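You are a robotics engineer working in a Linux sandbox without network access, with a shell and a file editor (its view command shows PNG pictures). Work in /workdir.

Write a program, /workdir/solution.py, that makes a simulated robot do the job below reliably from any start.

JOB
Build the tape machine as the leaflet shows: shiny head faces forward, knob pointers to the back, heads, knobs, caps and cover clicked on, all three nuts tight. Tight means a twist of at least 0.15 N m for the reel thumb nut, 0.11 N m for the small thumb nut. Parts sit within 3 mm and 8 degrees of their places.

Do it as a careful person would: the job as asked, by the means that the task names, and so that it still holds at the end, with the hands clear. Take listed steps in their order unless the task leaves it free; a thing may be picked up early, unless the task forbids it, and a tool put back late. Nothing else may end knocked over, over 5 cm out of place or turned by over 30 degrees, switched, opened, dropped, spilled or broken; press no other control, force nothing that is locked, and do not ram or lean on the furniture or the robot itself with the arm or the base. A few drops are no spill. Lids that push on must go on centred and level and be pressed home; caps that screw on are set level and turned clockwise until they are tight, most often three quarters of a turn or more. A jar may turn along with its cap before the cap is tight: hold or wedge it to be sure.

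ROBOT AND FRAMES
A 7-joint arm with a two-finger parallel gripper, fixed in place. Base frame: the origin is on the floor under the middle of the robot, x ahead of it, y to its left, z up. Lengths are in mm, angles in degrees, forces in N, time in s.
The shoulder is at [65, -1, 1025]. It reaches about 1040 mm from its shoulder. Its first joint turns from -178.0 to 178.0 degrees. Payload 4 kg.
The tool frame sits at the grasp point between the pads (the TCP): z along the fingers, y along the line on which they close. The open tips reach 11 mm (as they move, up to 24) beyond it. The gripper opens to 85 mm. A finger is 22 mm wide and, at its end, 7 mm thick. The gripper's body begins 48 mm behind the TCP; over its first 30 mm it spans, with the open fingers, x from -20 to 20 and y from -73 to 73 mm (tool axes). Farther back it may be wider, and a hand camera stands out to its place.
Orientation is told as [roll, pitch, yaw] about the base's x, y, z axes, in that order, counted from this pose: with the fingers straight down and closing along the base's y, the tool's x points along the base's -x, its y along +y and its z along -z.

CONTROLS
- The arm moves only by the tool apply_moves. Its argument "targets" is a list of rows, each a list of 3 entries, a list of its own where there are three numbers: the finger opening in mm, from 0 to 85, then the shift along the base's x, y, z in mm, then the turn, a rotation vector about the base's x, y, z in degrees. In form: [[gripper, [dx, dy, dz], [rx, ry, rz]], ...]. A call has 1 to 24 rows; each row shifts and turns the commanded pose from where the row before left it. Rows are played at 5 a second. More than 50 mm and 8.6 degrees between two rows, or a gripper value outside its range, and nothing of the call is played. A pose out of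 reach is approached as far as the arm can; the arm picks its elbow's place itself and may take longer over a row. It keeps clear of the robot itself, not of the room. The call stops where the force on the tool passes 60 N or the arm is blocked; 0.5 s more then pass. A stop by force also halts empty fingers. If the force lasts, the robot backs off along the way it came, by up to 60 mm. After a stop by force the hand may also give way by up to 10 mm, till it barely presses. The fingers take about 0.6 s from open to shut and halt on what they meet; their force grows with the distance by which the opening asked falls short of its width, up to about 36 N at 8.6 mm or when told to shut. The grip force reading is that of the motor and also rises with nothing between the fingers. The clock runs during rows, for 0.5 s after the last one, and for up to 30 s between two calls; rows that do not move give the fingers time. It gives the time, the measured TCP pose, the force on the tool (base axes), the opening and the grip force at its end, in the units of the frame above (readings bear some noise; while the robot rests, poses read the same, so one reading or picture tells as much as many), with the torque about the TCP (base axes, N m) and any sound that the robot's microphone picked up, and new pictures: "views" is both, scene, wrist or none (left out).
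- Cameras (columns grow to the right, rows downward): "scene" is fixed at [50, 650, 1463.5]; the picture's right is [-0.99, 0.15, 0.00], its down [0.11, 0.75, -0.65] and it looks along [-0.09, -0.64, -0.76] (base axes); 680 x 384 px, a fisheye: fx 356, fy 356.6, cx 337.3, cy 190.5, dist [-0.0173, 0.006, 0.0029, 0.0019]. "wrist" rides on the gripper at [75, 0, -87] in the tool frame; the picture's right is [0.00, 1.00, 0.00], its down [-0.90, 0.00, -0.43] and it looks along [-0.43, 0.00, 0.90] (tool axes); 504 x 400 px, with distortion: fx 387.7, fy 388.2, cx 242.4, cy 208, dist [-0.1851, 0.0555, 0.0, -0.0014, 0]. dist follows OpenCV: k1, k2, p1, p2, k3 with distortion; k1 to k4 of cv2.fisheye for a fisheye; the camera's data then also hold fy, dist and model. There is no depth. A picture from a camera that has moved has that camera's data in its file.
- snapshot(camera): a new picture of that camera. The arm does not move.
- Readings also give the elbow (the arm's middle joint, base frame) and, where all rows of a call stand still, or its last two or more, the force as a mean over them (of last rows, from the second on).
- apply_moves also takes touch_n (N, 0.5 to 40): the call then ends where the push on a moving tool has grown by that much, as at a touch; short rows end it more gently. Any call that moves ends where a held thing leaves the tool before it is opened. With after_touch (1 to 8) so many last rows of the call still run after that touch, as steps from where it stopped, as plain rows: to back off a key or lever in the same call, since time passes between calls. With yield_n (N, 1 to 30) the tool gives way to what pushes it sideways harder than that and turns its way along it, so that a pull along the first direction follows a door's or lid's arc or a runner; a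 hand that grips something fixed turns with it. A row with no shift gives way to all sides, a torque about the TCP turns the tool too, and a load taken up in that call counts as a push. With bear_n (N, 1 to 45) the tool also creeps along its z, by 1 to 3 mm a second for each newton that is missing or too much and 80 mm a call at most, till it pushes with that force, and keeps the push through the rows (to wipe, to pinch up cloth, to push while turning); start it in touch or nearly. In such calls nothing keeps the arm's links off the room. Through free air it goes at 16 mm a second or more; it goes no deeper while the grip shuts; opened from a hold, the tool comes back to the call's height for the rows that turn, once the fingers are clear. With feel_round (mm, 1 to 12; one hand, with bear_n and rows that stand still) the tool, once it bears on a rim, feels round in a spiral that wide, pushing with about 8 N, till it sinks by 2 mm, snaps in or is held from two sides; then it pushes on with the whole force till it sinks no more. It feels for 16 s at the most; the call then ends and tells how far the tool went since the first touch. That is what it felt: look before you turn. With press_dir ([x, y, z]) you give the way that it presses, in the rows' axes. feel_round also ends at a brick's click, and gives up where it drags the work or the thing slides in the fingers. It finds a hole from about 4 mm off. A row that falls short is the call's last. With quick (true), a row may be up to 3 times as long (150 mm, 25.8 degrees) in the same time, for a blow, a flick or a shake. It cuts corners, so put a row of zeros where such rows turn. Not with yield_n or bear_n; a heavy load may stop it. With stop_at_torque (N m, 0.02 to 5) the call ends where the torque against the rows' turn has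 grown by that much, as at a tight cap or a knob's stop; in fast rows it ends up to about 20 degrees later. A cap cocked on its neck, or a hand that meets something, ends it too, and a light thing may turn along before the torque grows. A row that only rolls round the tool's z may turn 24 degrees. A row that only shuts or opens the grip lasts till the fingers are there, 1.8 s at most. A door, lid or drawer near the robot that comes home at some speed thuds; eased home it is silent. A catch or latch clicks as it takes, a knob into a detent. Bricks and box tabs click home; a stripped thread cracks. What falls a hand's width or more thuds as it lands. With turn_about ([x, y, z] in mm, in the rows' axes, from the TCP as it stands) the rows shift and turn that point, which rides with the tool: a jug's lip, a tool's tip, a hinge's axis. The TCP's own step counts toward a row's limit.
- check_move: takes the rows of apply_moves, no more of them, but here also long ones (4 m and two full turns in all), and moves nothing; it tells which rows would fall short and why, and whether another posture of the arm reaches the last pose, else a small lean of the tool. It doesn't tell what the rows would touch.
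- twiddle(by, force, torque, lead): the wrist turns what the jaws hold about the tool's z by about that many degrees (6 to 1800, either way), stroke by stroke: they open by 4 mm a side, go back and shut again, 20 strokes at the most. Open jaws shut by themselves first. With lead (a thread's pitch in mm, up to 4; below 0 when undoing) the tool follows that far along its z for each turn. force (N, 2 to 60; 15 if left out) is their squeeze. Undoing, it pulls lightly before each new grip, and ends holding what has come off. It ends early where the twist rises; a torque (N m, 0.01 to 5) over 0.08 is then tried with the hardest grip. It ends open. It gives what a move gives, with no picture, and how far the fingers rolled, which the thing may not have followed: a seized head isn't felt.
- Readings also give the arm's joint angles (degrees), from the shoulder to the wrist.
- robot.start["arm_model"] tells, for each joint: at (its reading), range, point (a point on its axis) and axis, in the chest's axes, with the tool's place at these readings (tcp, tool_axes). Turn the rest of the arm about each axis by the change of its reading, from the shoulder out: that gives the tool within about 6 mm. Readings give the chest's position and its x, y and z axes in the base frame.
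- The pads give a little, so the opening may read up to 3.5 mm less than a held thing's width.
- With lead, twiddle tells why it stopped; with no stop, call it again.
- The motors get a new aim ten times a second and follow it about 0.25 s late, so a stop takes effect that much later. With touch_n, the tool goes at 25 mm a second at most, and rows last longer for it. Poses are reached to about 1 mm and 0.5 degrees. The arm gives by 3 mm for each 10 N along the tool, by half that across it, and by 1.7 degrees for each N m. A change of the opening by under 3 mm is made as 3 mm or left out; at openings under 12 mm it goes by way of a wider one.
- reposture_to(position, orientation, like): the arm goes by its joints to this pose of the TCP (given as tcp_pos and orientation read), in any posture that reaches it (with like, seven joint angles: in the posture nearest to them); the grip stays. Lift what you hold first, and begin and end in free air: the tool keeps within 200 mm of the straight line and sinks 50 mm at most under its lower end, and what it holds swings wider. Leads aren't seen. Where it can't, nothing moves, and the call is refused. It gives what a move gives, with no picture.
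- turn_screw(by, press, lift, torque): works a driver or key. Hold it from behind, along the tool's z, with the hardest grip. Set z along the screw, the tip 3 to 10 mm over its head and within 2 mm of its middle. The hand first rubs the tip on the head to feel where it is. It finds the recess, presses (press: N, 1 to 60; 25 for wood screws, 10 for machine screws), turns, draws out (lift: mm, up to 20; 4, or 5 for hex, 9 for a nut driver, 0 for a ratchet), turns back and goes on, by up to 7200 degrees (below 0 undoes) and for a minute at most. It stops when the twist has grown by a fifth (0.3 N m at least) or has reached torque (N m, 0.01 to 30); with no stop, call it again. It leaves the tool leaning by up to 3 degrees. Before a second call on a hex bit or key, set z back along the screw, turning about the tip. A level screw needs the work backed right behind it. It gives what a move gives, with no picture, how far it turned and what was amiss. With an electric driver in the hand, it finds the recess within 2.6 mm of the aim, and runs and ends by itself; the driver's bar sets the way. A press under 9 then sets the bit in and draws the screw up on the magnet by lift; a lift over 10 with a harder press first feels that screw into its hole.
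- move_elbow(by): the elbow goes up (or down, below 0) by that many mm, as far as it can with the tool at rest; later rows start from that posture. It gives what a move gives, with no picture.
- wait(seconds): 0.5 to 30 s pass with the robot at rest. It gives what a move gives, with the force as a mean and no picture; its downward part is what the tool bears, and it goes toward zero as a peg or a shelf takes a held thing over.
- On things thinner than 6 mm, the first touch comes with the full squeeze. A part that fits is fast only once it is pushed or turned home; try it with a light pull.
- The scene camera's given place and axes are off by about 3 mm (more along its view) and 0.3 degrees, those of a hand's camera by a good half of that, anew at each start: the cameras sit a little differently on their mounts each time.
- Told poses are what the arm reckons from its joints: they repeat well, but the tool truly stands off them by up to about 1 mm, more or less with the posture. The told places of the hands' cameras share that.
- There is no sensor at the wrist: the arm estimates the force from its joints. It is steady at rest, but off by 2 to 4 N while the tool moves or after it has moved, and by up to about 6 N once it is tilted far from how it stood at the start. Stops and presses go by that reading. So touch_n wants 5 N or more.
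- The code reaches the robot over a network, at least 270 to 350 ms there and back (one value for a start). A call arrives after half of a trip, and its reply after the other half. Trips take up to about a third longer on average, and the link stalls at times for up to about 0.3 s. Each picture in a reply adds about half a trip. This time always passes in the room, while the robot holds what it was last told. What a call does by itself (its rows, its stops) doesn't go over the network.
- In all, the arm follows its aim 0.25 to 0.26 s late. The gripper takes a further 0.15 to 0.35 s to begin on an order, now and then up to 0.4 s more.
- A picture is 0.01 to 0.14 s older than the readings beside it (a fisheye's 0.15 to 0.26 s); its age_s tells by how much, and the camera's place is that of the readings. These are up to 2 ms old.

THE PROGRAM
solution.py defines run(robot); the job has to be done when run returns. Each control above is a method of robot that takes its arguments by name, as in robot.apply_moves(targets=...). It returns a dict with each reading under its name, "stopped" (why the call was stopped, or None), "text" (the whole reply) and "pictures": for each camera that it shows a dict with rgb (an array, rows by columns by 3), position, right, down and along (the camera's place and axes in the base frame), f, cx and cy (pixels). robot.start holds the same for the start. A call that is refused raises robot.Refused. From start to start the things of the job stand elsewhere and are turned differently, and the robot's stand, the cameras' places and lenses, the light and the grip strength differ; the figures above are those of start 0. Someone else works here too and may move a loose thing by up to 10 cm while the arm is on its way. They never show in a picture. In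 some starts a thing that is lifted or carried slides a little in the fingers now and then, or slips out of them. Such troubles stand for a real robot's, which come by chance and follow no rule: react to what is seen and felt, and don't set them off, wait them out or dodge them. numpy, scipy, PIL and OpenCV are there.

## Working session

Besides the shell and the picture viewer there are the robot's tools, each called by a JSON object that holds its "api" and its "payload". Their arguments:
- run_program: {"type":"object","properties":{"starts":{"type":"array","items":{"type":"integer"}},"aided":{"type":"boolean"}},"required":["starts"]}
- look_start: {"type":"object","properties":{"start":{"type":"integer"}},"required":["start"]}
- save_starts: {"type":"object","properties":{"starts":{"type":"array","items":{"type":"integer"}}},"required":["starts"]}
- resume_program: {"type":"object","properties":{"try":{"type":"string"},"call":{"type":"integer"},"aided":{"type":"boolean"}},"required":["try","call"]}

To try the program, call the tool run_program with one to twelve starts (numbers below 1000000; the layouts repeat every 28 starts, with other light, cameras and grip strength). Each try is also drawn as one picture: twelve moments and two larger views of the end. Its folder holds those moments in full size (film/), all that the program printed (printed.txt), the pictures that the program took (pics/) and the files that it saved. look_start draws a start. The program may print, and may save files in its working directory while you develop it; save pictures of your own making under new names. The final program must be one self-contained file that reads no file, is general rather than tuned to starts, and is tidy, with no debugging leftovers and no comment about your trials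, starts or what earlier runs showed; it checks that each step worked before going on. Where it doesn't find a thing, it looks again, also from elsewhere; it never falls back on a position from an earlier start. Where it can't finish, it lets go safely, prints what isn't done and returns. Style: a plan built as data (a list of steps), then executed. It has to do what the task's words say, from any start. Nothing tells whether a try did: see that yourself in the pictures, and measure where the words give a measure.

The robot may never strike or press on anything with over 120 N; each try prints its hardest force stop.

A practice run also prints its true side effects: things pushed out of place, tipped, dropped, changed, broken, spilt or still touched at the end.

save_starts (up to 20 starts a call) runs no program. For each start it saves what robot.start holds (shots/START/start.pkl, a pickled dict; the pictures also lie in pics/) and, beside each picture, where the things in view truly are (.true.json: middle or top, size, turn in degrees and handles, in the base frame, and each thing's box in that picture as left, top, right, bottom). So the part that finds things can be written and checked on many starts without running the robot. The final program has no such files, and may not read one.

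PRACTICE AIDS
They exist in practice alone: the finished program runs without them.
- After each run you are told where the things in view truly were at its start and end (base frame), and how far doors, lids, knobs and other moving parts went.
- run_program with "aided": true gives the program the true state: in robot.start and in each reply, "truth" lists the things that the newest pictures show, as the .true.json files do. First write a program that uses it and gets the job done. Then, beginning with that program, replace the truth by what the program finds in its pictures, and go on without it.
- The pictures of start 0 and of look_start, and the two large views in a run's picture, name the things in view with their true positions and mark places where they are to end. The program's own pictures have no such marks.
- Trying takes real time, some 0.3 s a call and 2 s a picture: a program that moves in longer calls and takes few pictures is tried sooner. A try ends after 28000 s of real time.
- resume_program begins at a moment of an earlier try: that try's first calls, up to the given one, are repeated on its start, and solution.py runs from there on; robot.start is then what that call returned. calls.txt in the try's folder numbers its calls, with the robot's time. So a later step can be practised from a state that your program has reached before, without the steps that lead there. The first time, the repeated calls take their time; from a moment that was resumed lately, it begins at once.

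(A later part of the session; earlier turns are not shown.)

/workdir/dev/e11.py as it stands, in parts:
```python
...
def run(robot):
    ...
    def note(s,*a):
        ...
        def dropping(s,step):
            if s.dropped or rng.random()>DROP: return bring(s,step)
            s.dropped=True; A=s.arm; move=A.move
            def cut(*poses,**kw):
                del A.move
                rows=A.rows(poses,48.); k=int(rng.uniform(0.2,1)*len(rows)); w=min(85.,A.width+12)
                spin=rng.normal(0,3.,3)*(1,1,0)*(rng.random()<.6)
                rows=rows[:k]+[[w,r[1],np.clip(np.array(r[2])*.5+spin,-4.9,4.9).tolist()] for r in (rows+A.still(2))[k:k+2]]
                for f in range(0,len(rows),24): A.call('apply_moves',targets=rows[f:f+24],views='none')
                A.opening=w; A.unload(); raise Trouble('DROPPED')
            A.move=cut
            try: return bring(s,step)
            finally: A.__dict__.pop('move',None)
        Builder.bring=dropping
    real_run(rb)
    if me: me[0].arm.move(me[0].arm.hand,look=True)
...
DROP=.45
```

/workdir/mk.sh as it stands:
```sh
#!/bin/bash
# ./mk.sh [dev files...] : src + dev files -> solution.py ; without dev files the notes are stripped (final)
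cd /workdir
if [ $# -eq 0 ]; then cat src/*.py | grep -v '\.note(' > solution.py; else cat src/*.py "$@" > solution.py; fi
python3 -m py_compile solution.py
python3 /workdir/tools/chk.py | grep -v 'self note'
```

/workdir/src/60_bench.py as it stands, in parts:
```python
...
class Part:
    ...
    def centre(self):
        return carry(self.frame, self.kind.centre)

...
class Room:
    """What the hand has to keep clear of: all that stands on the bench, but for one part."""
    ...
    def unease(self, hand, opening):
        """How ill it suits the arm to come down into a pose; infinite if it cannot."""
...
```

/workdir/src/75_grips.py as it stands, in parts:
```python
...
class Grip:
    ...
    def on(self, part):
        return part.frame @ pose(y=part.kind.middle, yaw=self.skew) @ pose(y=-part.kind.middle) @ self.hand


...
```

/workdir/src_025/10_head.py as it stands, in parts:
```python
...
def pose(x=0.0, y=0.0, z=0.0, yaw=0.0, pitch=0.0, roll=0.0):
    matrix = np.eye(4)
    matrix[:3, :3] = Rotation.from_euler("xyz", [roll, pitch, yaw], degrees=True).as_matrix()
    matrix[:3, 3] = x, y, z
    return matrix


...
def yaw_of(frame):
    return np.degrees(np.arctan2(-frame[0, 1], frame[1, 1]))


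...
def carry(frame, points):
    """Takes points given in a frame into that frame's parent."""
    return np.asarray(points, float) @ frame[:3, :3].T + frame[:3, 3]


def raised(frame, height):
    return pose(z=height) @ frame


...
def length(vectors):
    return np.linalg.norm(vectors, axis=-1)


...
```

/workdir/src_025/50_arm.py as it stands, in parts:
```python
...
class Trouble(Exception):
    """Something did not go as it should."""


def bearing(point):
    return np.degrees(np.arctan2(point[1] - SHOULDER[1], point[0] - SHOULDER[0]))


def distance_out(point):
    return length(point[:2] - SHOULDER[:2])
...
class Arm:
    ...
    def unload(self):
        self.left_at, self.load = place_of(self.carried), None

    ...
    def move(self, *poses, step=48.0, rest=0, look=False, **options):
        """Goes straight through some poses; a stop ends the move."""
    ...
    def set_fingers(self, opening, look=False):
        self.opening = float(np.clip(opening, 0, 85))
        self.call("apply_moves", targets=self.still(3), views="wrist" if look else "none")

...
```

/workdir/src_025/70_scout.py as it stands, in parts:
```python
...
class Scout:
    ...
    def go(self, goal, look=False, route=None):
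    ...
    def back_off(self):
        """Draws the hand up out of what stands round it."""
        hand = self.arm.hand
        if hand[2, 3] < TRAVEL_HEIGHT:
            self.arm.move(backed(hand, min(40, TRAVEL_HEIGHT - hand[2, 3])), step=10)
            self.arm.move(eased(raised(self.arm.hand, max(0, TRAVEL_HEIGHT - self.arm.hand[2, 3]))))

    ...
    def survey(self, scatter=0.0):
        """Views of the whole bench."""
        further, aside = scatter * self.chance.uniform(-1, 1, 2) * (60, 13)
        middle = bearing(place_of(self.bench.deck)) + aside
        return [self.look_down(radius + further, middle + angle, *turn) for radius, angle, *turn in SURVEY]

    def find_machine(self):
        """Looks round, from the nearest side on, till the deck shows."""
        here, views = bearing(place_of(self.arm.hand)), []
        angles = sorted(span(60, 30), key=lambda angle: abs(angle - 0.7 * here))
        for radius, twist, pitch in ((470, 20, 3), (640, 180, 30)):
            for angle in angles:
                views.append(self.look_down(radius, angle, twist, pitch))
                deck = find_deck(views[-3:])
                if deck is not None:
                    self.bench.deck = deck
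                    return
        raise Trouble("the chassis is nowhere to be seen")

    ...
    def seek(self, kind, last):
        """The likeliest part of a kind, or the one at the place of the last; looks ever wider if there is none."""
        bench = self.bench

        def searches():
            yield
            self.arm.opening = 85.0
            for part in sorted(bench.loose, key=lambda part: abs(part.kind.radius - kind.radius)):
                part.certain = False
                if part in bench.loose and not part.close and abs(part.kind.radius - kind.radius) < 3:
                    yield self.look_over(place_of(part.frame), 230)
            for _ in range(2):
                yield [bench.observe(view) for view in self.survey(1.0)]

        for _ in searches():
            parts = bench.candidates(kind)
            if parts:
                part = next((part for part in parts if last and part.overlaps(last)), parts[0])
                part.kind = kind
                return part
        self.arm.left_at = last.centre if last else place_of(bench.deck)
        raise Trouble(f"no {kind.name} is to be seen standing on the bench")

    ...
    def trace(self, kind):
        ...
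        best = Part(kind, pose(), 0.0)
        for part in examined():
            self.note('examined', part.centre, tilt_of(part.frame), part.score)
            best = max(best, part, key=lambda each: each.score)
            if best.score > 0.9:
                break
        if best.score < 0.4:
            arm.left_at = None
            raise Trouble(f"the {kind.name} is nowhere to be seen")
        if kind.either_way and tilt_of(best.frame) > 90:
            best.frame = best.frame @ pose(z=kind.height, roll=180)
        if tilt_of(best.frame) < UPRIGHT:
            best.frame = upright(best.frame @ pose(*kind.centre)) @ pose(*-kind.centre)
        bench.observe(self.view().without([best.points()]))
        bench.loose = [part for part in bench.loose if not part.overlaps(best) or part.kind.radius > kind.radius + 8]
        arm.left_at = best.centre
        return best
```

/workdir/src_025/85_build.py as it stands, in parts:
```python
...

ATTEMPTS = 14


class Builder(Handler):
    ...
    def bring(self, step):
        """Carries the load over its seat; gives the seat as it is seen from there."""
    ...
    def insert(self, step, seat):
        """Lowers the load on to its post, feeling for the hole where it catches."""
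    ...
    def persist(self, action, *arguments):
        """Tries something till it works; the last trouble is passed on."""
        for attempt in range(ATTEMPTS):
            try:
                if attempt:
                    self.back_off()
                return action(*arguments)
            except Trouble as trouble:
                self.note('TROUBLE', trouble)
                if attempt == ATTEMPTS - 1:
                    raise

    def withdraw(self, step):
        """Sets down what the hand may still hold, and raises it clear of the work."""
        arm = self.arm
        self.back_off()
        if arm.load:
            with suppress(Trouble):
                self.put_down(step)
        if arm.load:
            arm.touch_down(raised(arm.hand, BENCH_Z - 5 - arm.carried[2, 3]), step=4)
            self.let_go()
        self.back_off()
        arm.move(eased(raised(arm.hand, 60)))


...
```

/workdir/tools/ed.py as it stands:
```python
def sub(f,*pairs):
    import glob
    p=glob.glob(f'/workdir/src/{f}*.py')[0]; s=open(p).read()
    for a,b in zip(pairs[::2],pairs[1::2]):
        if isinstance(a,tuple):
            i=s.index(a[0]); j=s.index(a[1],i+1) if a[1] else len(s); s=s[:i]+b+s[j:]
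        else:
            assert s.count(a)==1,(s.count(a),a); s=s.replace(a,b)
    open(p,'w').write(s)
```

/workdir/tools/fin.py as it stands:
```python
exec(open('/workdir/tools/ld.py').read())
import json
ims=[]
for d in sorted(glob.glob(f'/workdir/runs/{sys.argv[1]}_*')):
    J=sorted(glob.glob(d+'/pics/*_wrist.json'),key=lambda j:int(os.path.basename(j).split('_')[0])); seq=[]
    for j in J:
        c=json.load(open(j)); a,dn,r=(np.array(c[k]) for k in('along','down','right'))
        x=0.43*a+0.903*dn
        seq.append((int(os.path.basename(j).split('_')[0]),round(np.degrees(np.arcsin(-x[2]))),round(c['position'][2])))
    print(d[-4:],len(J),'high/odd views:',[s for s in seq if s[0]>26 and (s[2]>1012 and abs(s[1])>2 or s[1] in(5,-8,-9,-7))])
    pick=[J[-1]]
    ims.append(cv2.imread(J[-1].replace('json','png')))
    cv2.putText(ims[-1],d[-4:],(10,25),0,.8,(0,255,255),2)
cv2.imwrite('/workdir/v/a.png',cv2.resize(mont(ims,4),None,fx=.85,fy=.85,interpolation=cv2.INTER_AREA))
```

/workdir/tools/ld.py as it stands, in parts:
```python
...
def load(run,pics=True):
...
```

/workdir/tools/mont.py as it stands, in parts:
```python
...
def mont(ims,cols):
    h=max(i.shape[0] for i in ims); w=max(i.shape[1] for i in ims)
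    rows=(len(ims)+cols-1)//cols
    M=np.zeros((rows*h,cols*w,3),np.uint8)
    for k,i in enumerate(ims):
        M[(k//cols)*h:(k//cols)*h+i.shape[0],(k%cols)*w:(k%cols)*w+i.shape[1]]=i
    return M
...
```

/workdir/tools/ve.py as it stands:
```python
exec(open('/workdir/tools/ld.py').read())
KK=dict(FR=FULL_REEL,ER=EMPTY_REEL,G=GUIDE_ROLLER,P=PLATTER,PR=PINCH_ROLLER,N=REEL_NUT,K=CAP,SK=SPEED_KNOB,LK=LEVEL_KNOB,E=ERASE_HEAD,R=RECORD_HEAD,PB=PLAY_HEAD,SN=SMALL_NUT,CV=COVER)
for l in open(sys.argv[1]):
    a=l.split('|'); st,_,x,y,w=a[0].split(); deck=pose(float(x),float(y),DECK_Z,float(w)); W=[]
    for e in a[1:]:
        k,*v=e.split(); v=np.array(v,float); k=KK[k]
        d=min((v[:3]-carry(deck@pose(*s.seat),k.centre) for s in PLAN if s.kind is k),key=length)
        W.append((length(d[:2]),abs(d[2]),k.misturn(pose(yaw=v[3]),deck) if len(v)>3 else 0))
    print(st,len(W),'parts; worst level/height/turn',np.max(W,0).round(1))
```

View /workdir/v/a.png

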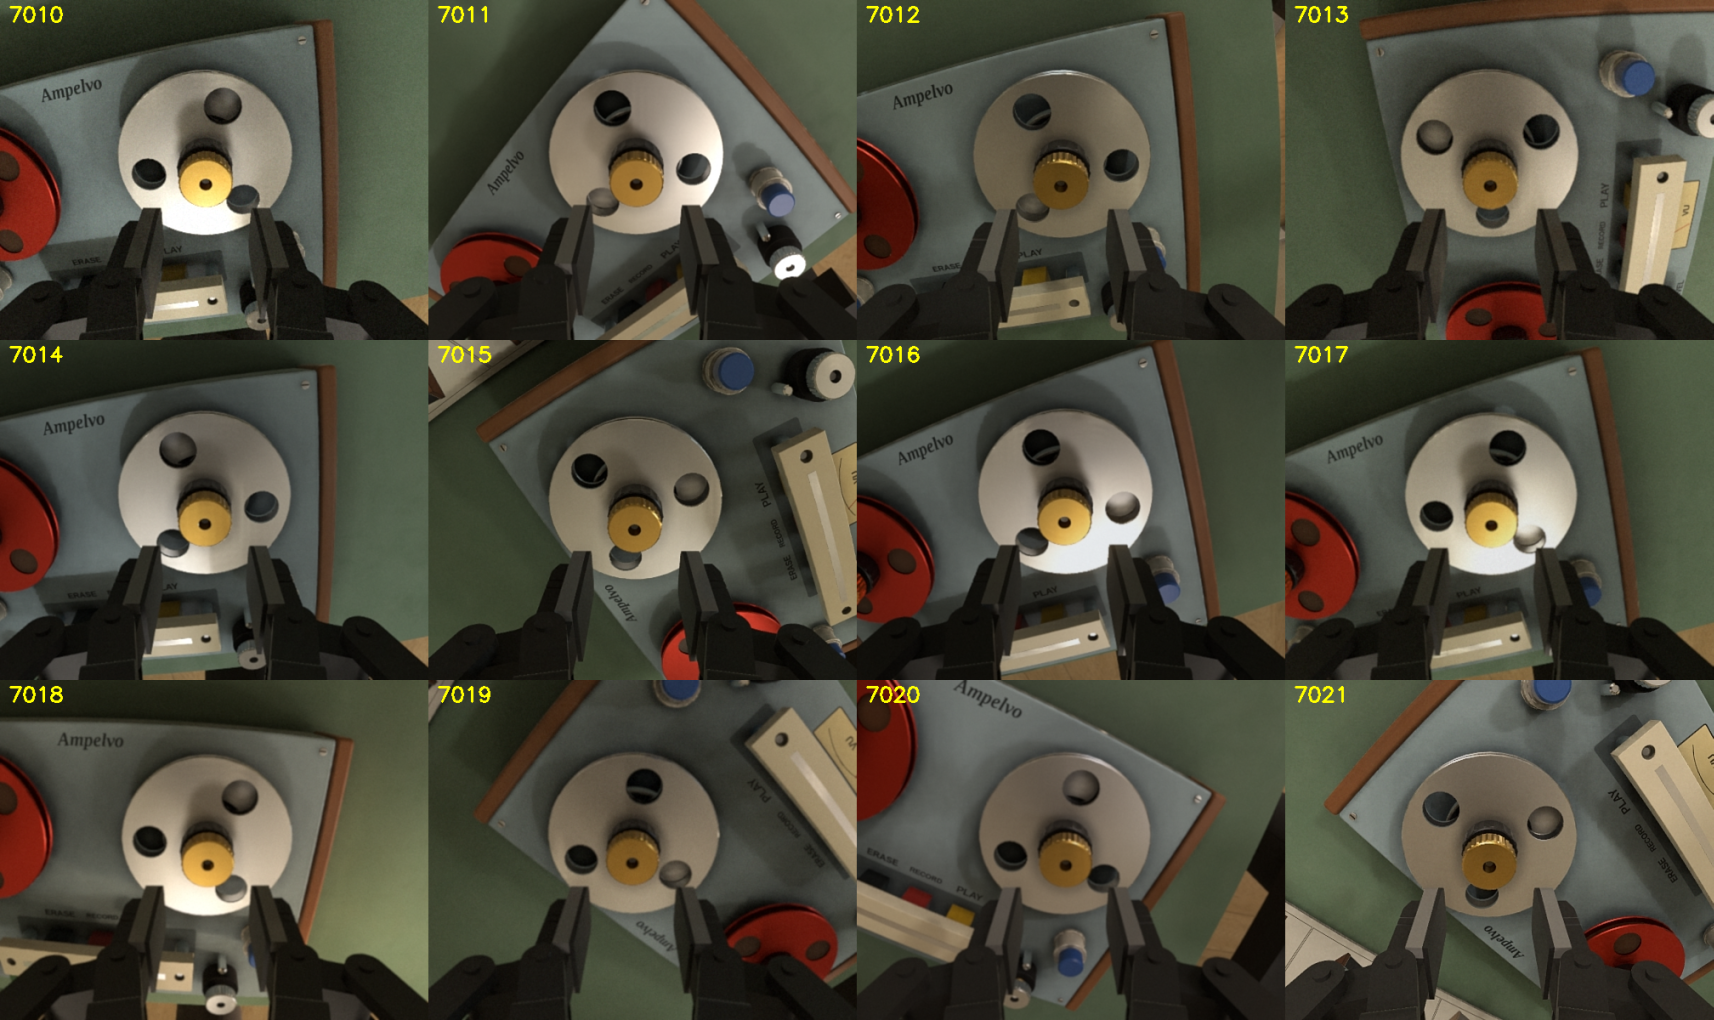

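```bash
cd /workdir; grep -h twiddle runs/024_start50402[6]/calls.log | sed 's/ -> .* ff[0-9.]*//' | cut -c1-420; echo; grep -h twiddle runs/02[04]*/calls.log | sed 's/.*torque: \([0-9.]\{4\}\)[0-9]*.* ff[0-9.]*/\1/' | sed 's/[0-9]\{2,\} degrees/N degrees/g; s/[0-9]* strokes/N strokes/' | cut -c1-260 | sort | uniq -c | sort -rn | head -12
python3 - <<'E'
import cv2,glob,sys
sys.path.insert(0,'/workdir/tools'); from mont import mont
def P(s,n,back=0):
    L=sorted(glob.glob(f'/workdir/runs/025_start{s}/pics/*_wrist.png')); i=[k for k,f in enumerate(L) if f.endswith(f'{n:03d}_wrist.png')][0]-back
    im=cv2.imread(L[i]); cv2.putText(im,f'{s} {L[i][-13:-10]}',(10,25),0,.8,(0,255,255),2); return im
ims=[P(7015,185,2),P(7015,185,1),P(7015,185),P(7015,190),P(7017,90,1),P(7017,90),P(7018,114,1),P(7018,114),P(7019,287,1),P(7019,287),P(7021,109,1),P(7021,109)]
cv2.imwrite('/workdir/v/a.png',cv2.resize(mont(ims,4),None,fx=.85,fy=.85,interpolation=cv2.INTER_AREA))
E
```

```text
484 t1608.3 twiddle {by: 1800,lead: 1.0,torque: 0.154,force: 20} fingers rolled: 950.0 | strokes: 6
485 t1679.0 twiddle {by: 1800,lead: 1.0,torque: 0.154,force: 20} fingers rolled: 890.0 | strokes: 6
486 t1717.0 twiddle {by: 1800,lead: 1.0,torque: 0.154,force: 20} fingers rolled: 296.0 | strokes: 4 | stopped: the twist at the wrist rose to the torque asked for
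850 t2816.8 twiddle {by: 1800,lead: 1.0,torque: 0.21,force: 20} fingers rolled: 890.0 | strokes: 6
851 t2889.8 twiddle {by: 1800,lead: 1.0,torque: 0.21,force: 20} fingers rolled: 900.0 | strokes: 6
852 t2939.9 twiddle {by: 1800,lead: 1.0,torque: 0.21,force: 20} fingers rolled: 373.0 | strokes: 5 | stopped: the twist at the wrist rose to the torque asked for
873 t3042.7 twiddle {by: 1800,lead: 1.0,torque: 0.21,force: 20} fingers rolled: 910.0 | strokes: 6
874 t3116.2 twiddle {by: 1800,lead: 1.0,torque: 0.21,force: 20} fingers rolled: 900.0 | strokes: 6
875 t3156.5 twiddle {by: 1800,lead: 1.0,torque: 0.21,force: 20} fingers rolled: 322.0 | strokes: 4 | stopped: the twist at the wrist rose to the torque asked for

     78 0.15 fingers rolled: 900.0 |N strokes: 6
     24 0.21 fingers rolled: 900.0 |N strokes: 6
      9 0.15 fingers rolled: 930.0 |N strokes: 6
      8 0.15 fingers rolled: 890.0 |N strokes: 6
      7 0.21 fingers rolled: 930.0 |N strokes: 6
      7 0.15 fingers rolled: 960.0 |N strokes: 6
      6 0.21 fingers rolled: 890.0 |N strokes: 6
      6 0.15 fingers rolled: 322.0 |N strokes: 4 | stopped: the twist at the wrist rose to the torque asked for
      5 0.15 fingers rolled: 970.0 |N strokes: 6
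      4 0.21 fingers rolled: 920.0 |N strokes: 6
      4 0.21 fingers rolled: 910.0 |N strokes: 6
      4 0.21 fingers rolled: 373.0 |N strokes: 5 | stopped: the twist at the wrist rose to the torque asked for
```

View /workdir/v/a.png

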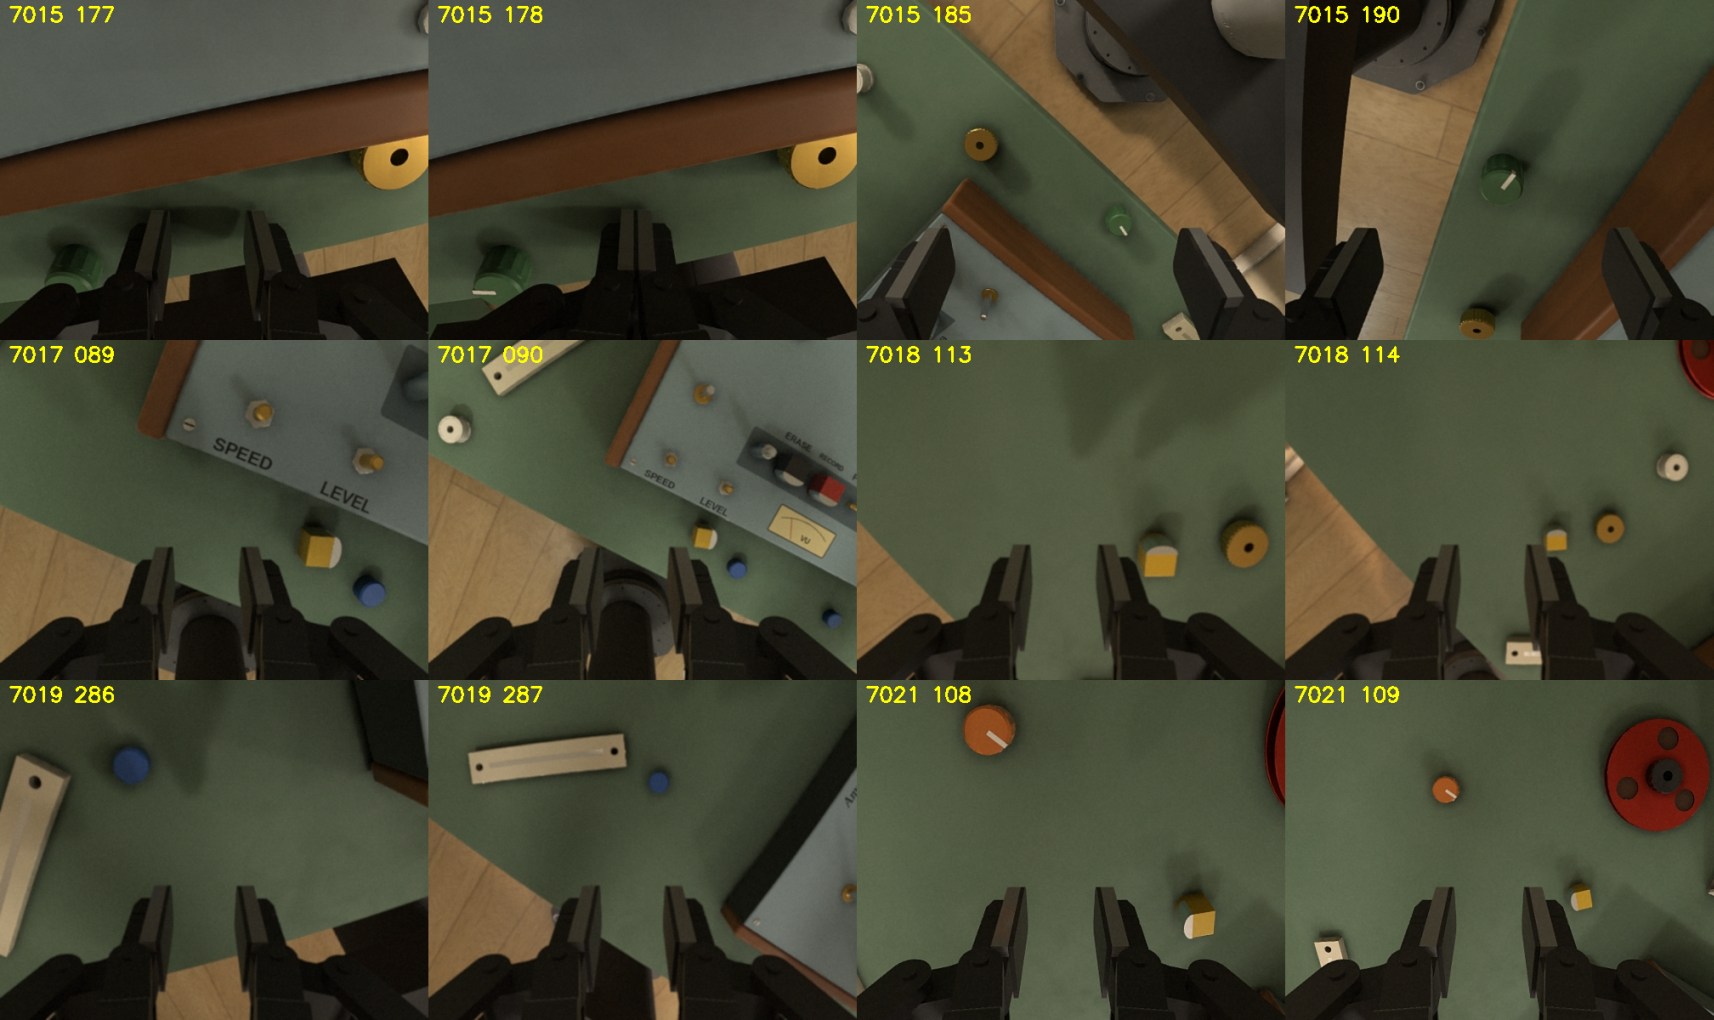

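```bash
cd /workdir
python3 - <<'E'
s=open('/workdir/dev/e11.py').read()
s=s.replace("            s.dropped=True; A=s.arm; move=A.move\n","""            s.dropped=True; A=s.arm; move=A.move
            if st>=600000:
                k=step.kind; D=s.bench.deck
                for _ in range(200):
                    side=rng.integers(4); r=min(k.size[:2])/2+rng.uniform(1.5,5); u=rng.uniform(-.9,.9)
                    c=[(162+r,112*u),(-162-r,112*u),(162*u,112+r),(162*u,-112-r)][side]
                    yaw=yaw_of(D)+(0 if side<2 else 90)+180*rng.integers(2)
                    h=pose(yaw=yaw,pitch=rng.choice([0,0,35,-35])*(k.radius<20)); p=carry(D,(*c,18))
                    h=pose(*(p-carry(h,A.load.centre)))@h
                    if Room(s.bench).unease(h,A.width+12)<0 and all(length(o.centre[:2]-p[:2])>o.kind.radius+k.radius+3 for o in s.bench.loose): break
                else: return bring(s,step)
                s.go(raised(h,40)); A.move(h,rest=2); A.unload(); A.set_fingers(A.width+12); raise Trouble('DROPPED')
""").replace("rng.random()>DROP","rng.random()>(DROP if st<600000 else .3)")
open('/workdir/dev/e12.py','w').write(s)
exec(open('/workdir/tools/ed.py').read())
sub('50','''    """Something did not go as it should."""
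''','''    """Something did not go as it should."""
    weight = 1     # how much patience it uses up


class Missing(Trouble):
    """A whole search has turned up nothing."""
    weight = 3
''')
sub('70','raise Trouble("the chassis is nowhere','raise Missing("the chassis is nowhere','raise Trouble(f"no {kind.name} is to','raise Missing(f"no {kind.name} is to','raise Trouble(f"the {kind.name} is nowhere','raise Missing(f"the {kind.name} is nowhere')
sub('85','ATTEMPTS = 14\n','PATIENCE = 16    # for the troubles of one step\n',
('        """Tries something till','    def withdraw'),'''        """Tries something till it works; when patience runs out, the last trouble is passed on."""
        spent = 0
        while True:
            try:
                if spent:
                    self.back_off()
                return action(*arguments)
            except Trouble as trouble:
                self.note('TROUBLE', trouble)
                spent += trouble.weight
                if spent >= PATIENCE:
                    raise

''')
E
./mk.sh dev/rec.py dev/e12.py; python3 -c "print([s%28 for s in (504038,504040,504042,504044,504046,504048,616001,616004,616007,616022,616024,616026)])"
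```

```text
NO ATTR A __dict__ 2091
[10, 12, 14, 16, 18, 20, 1, 4, 7, 22, 24, 26]
```

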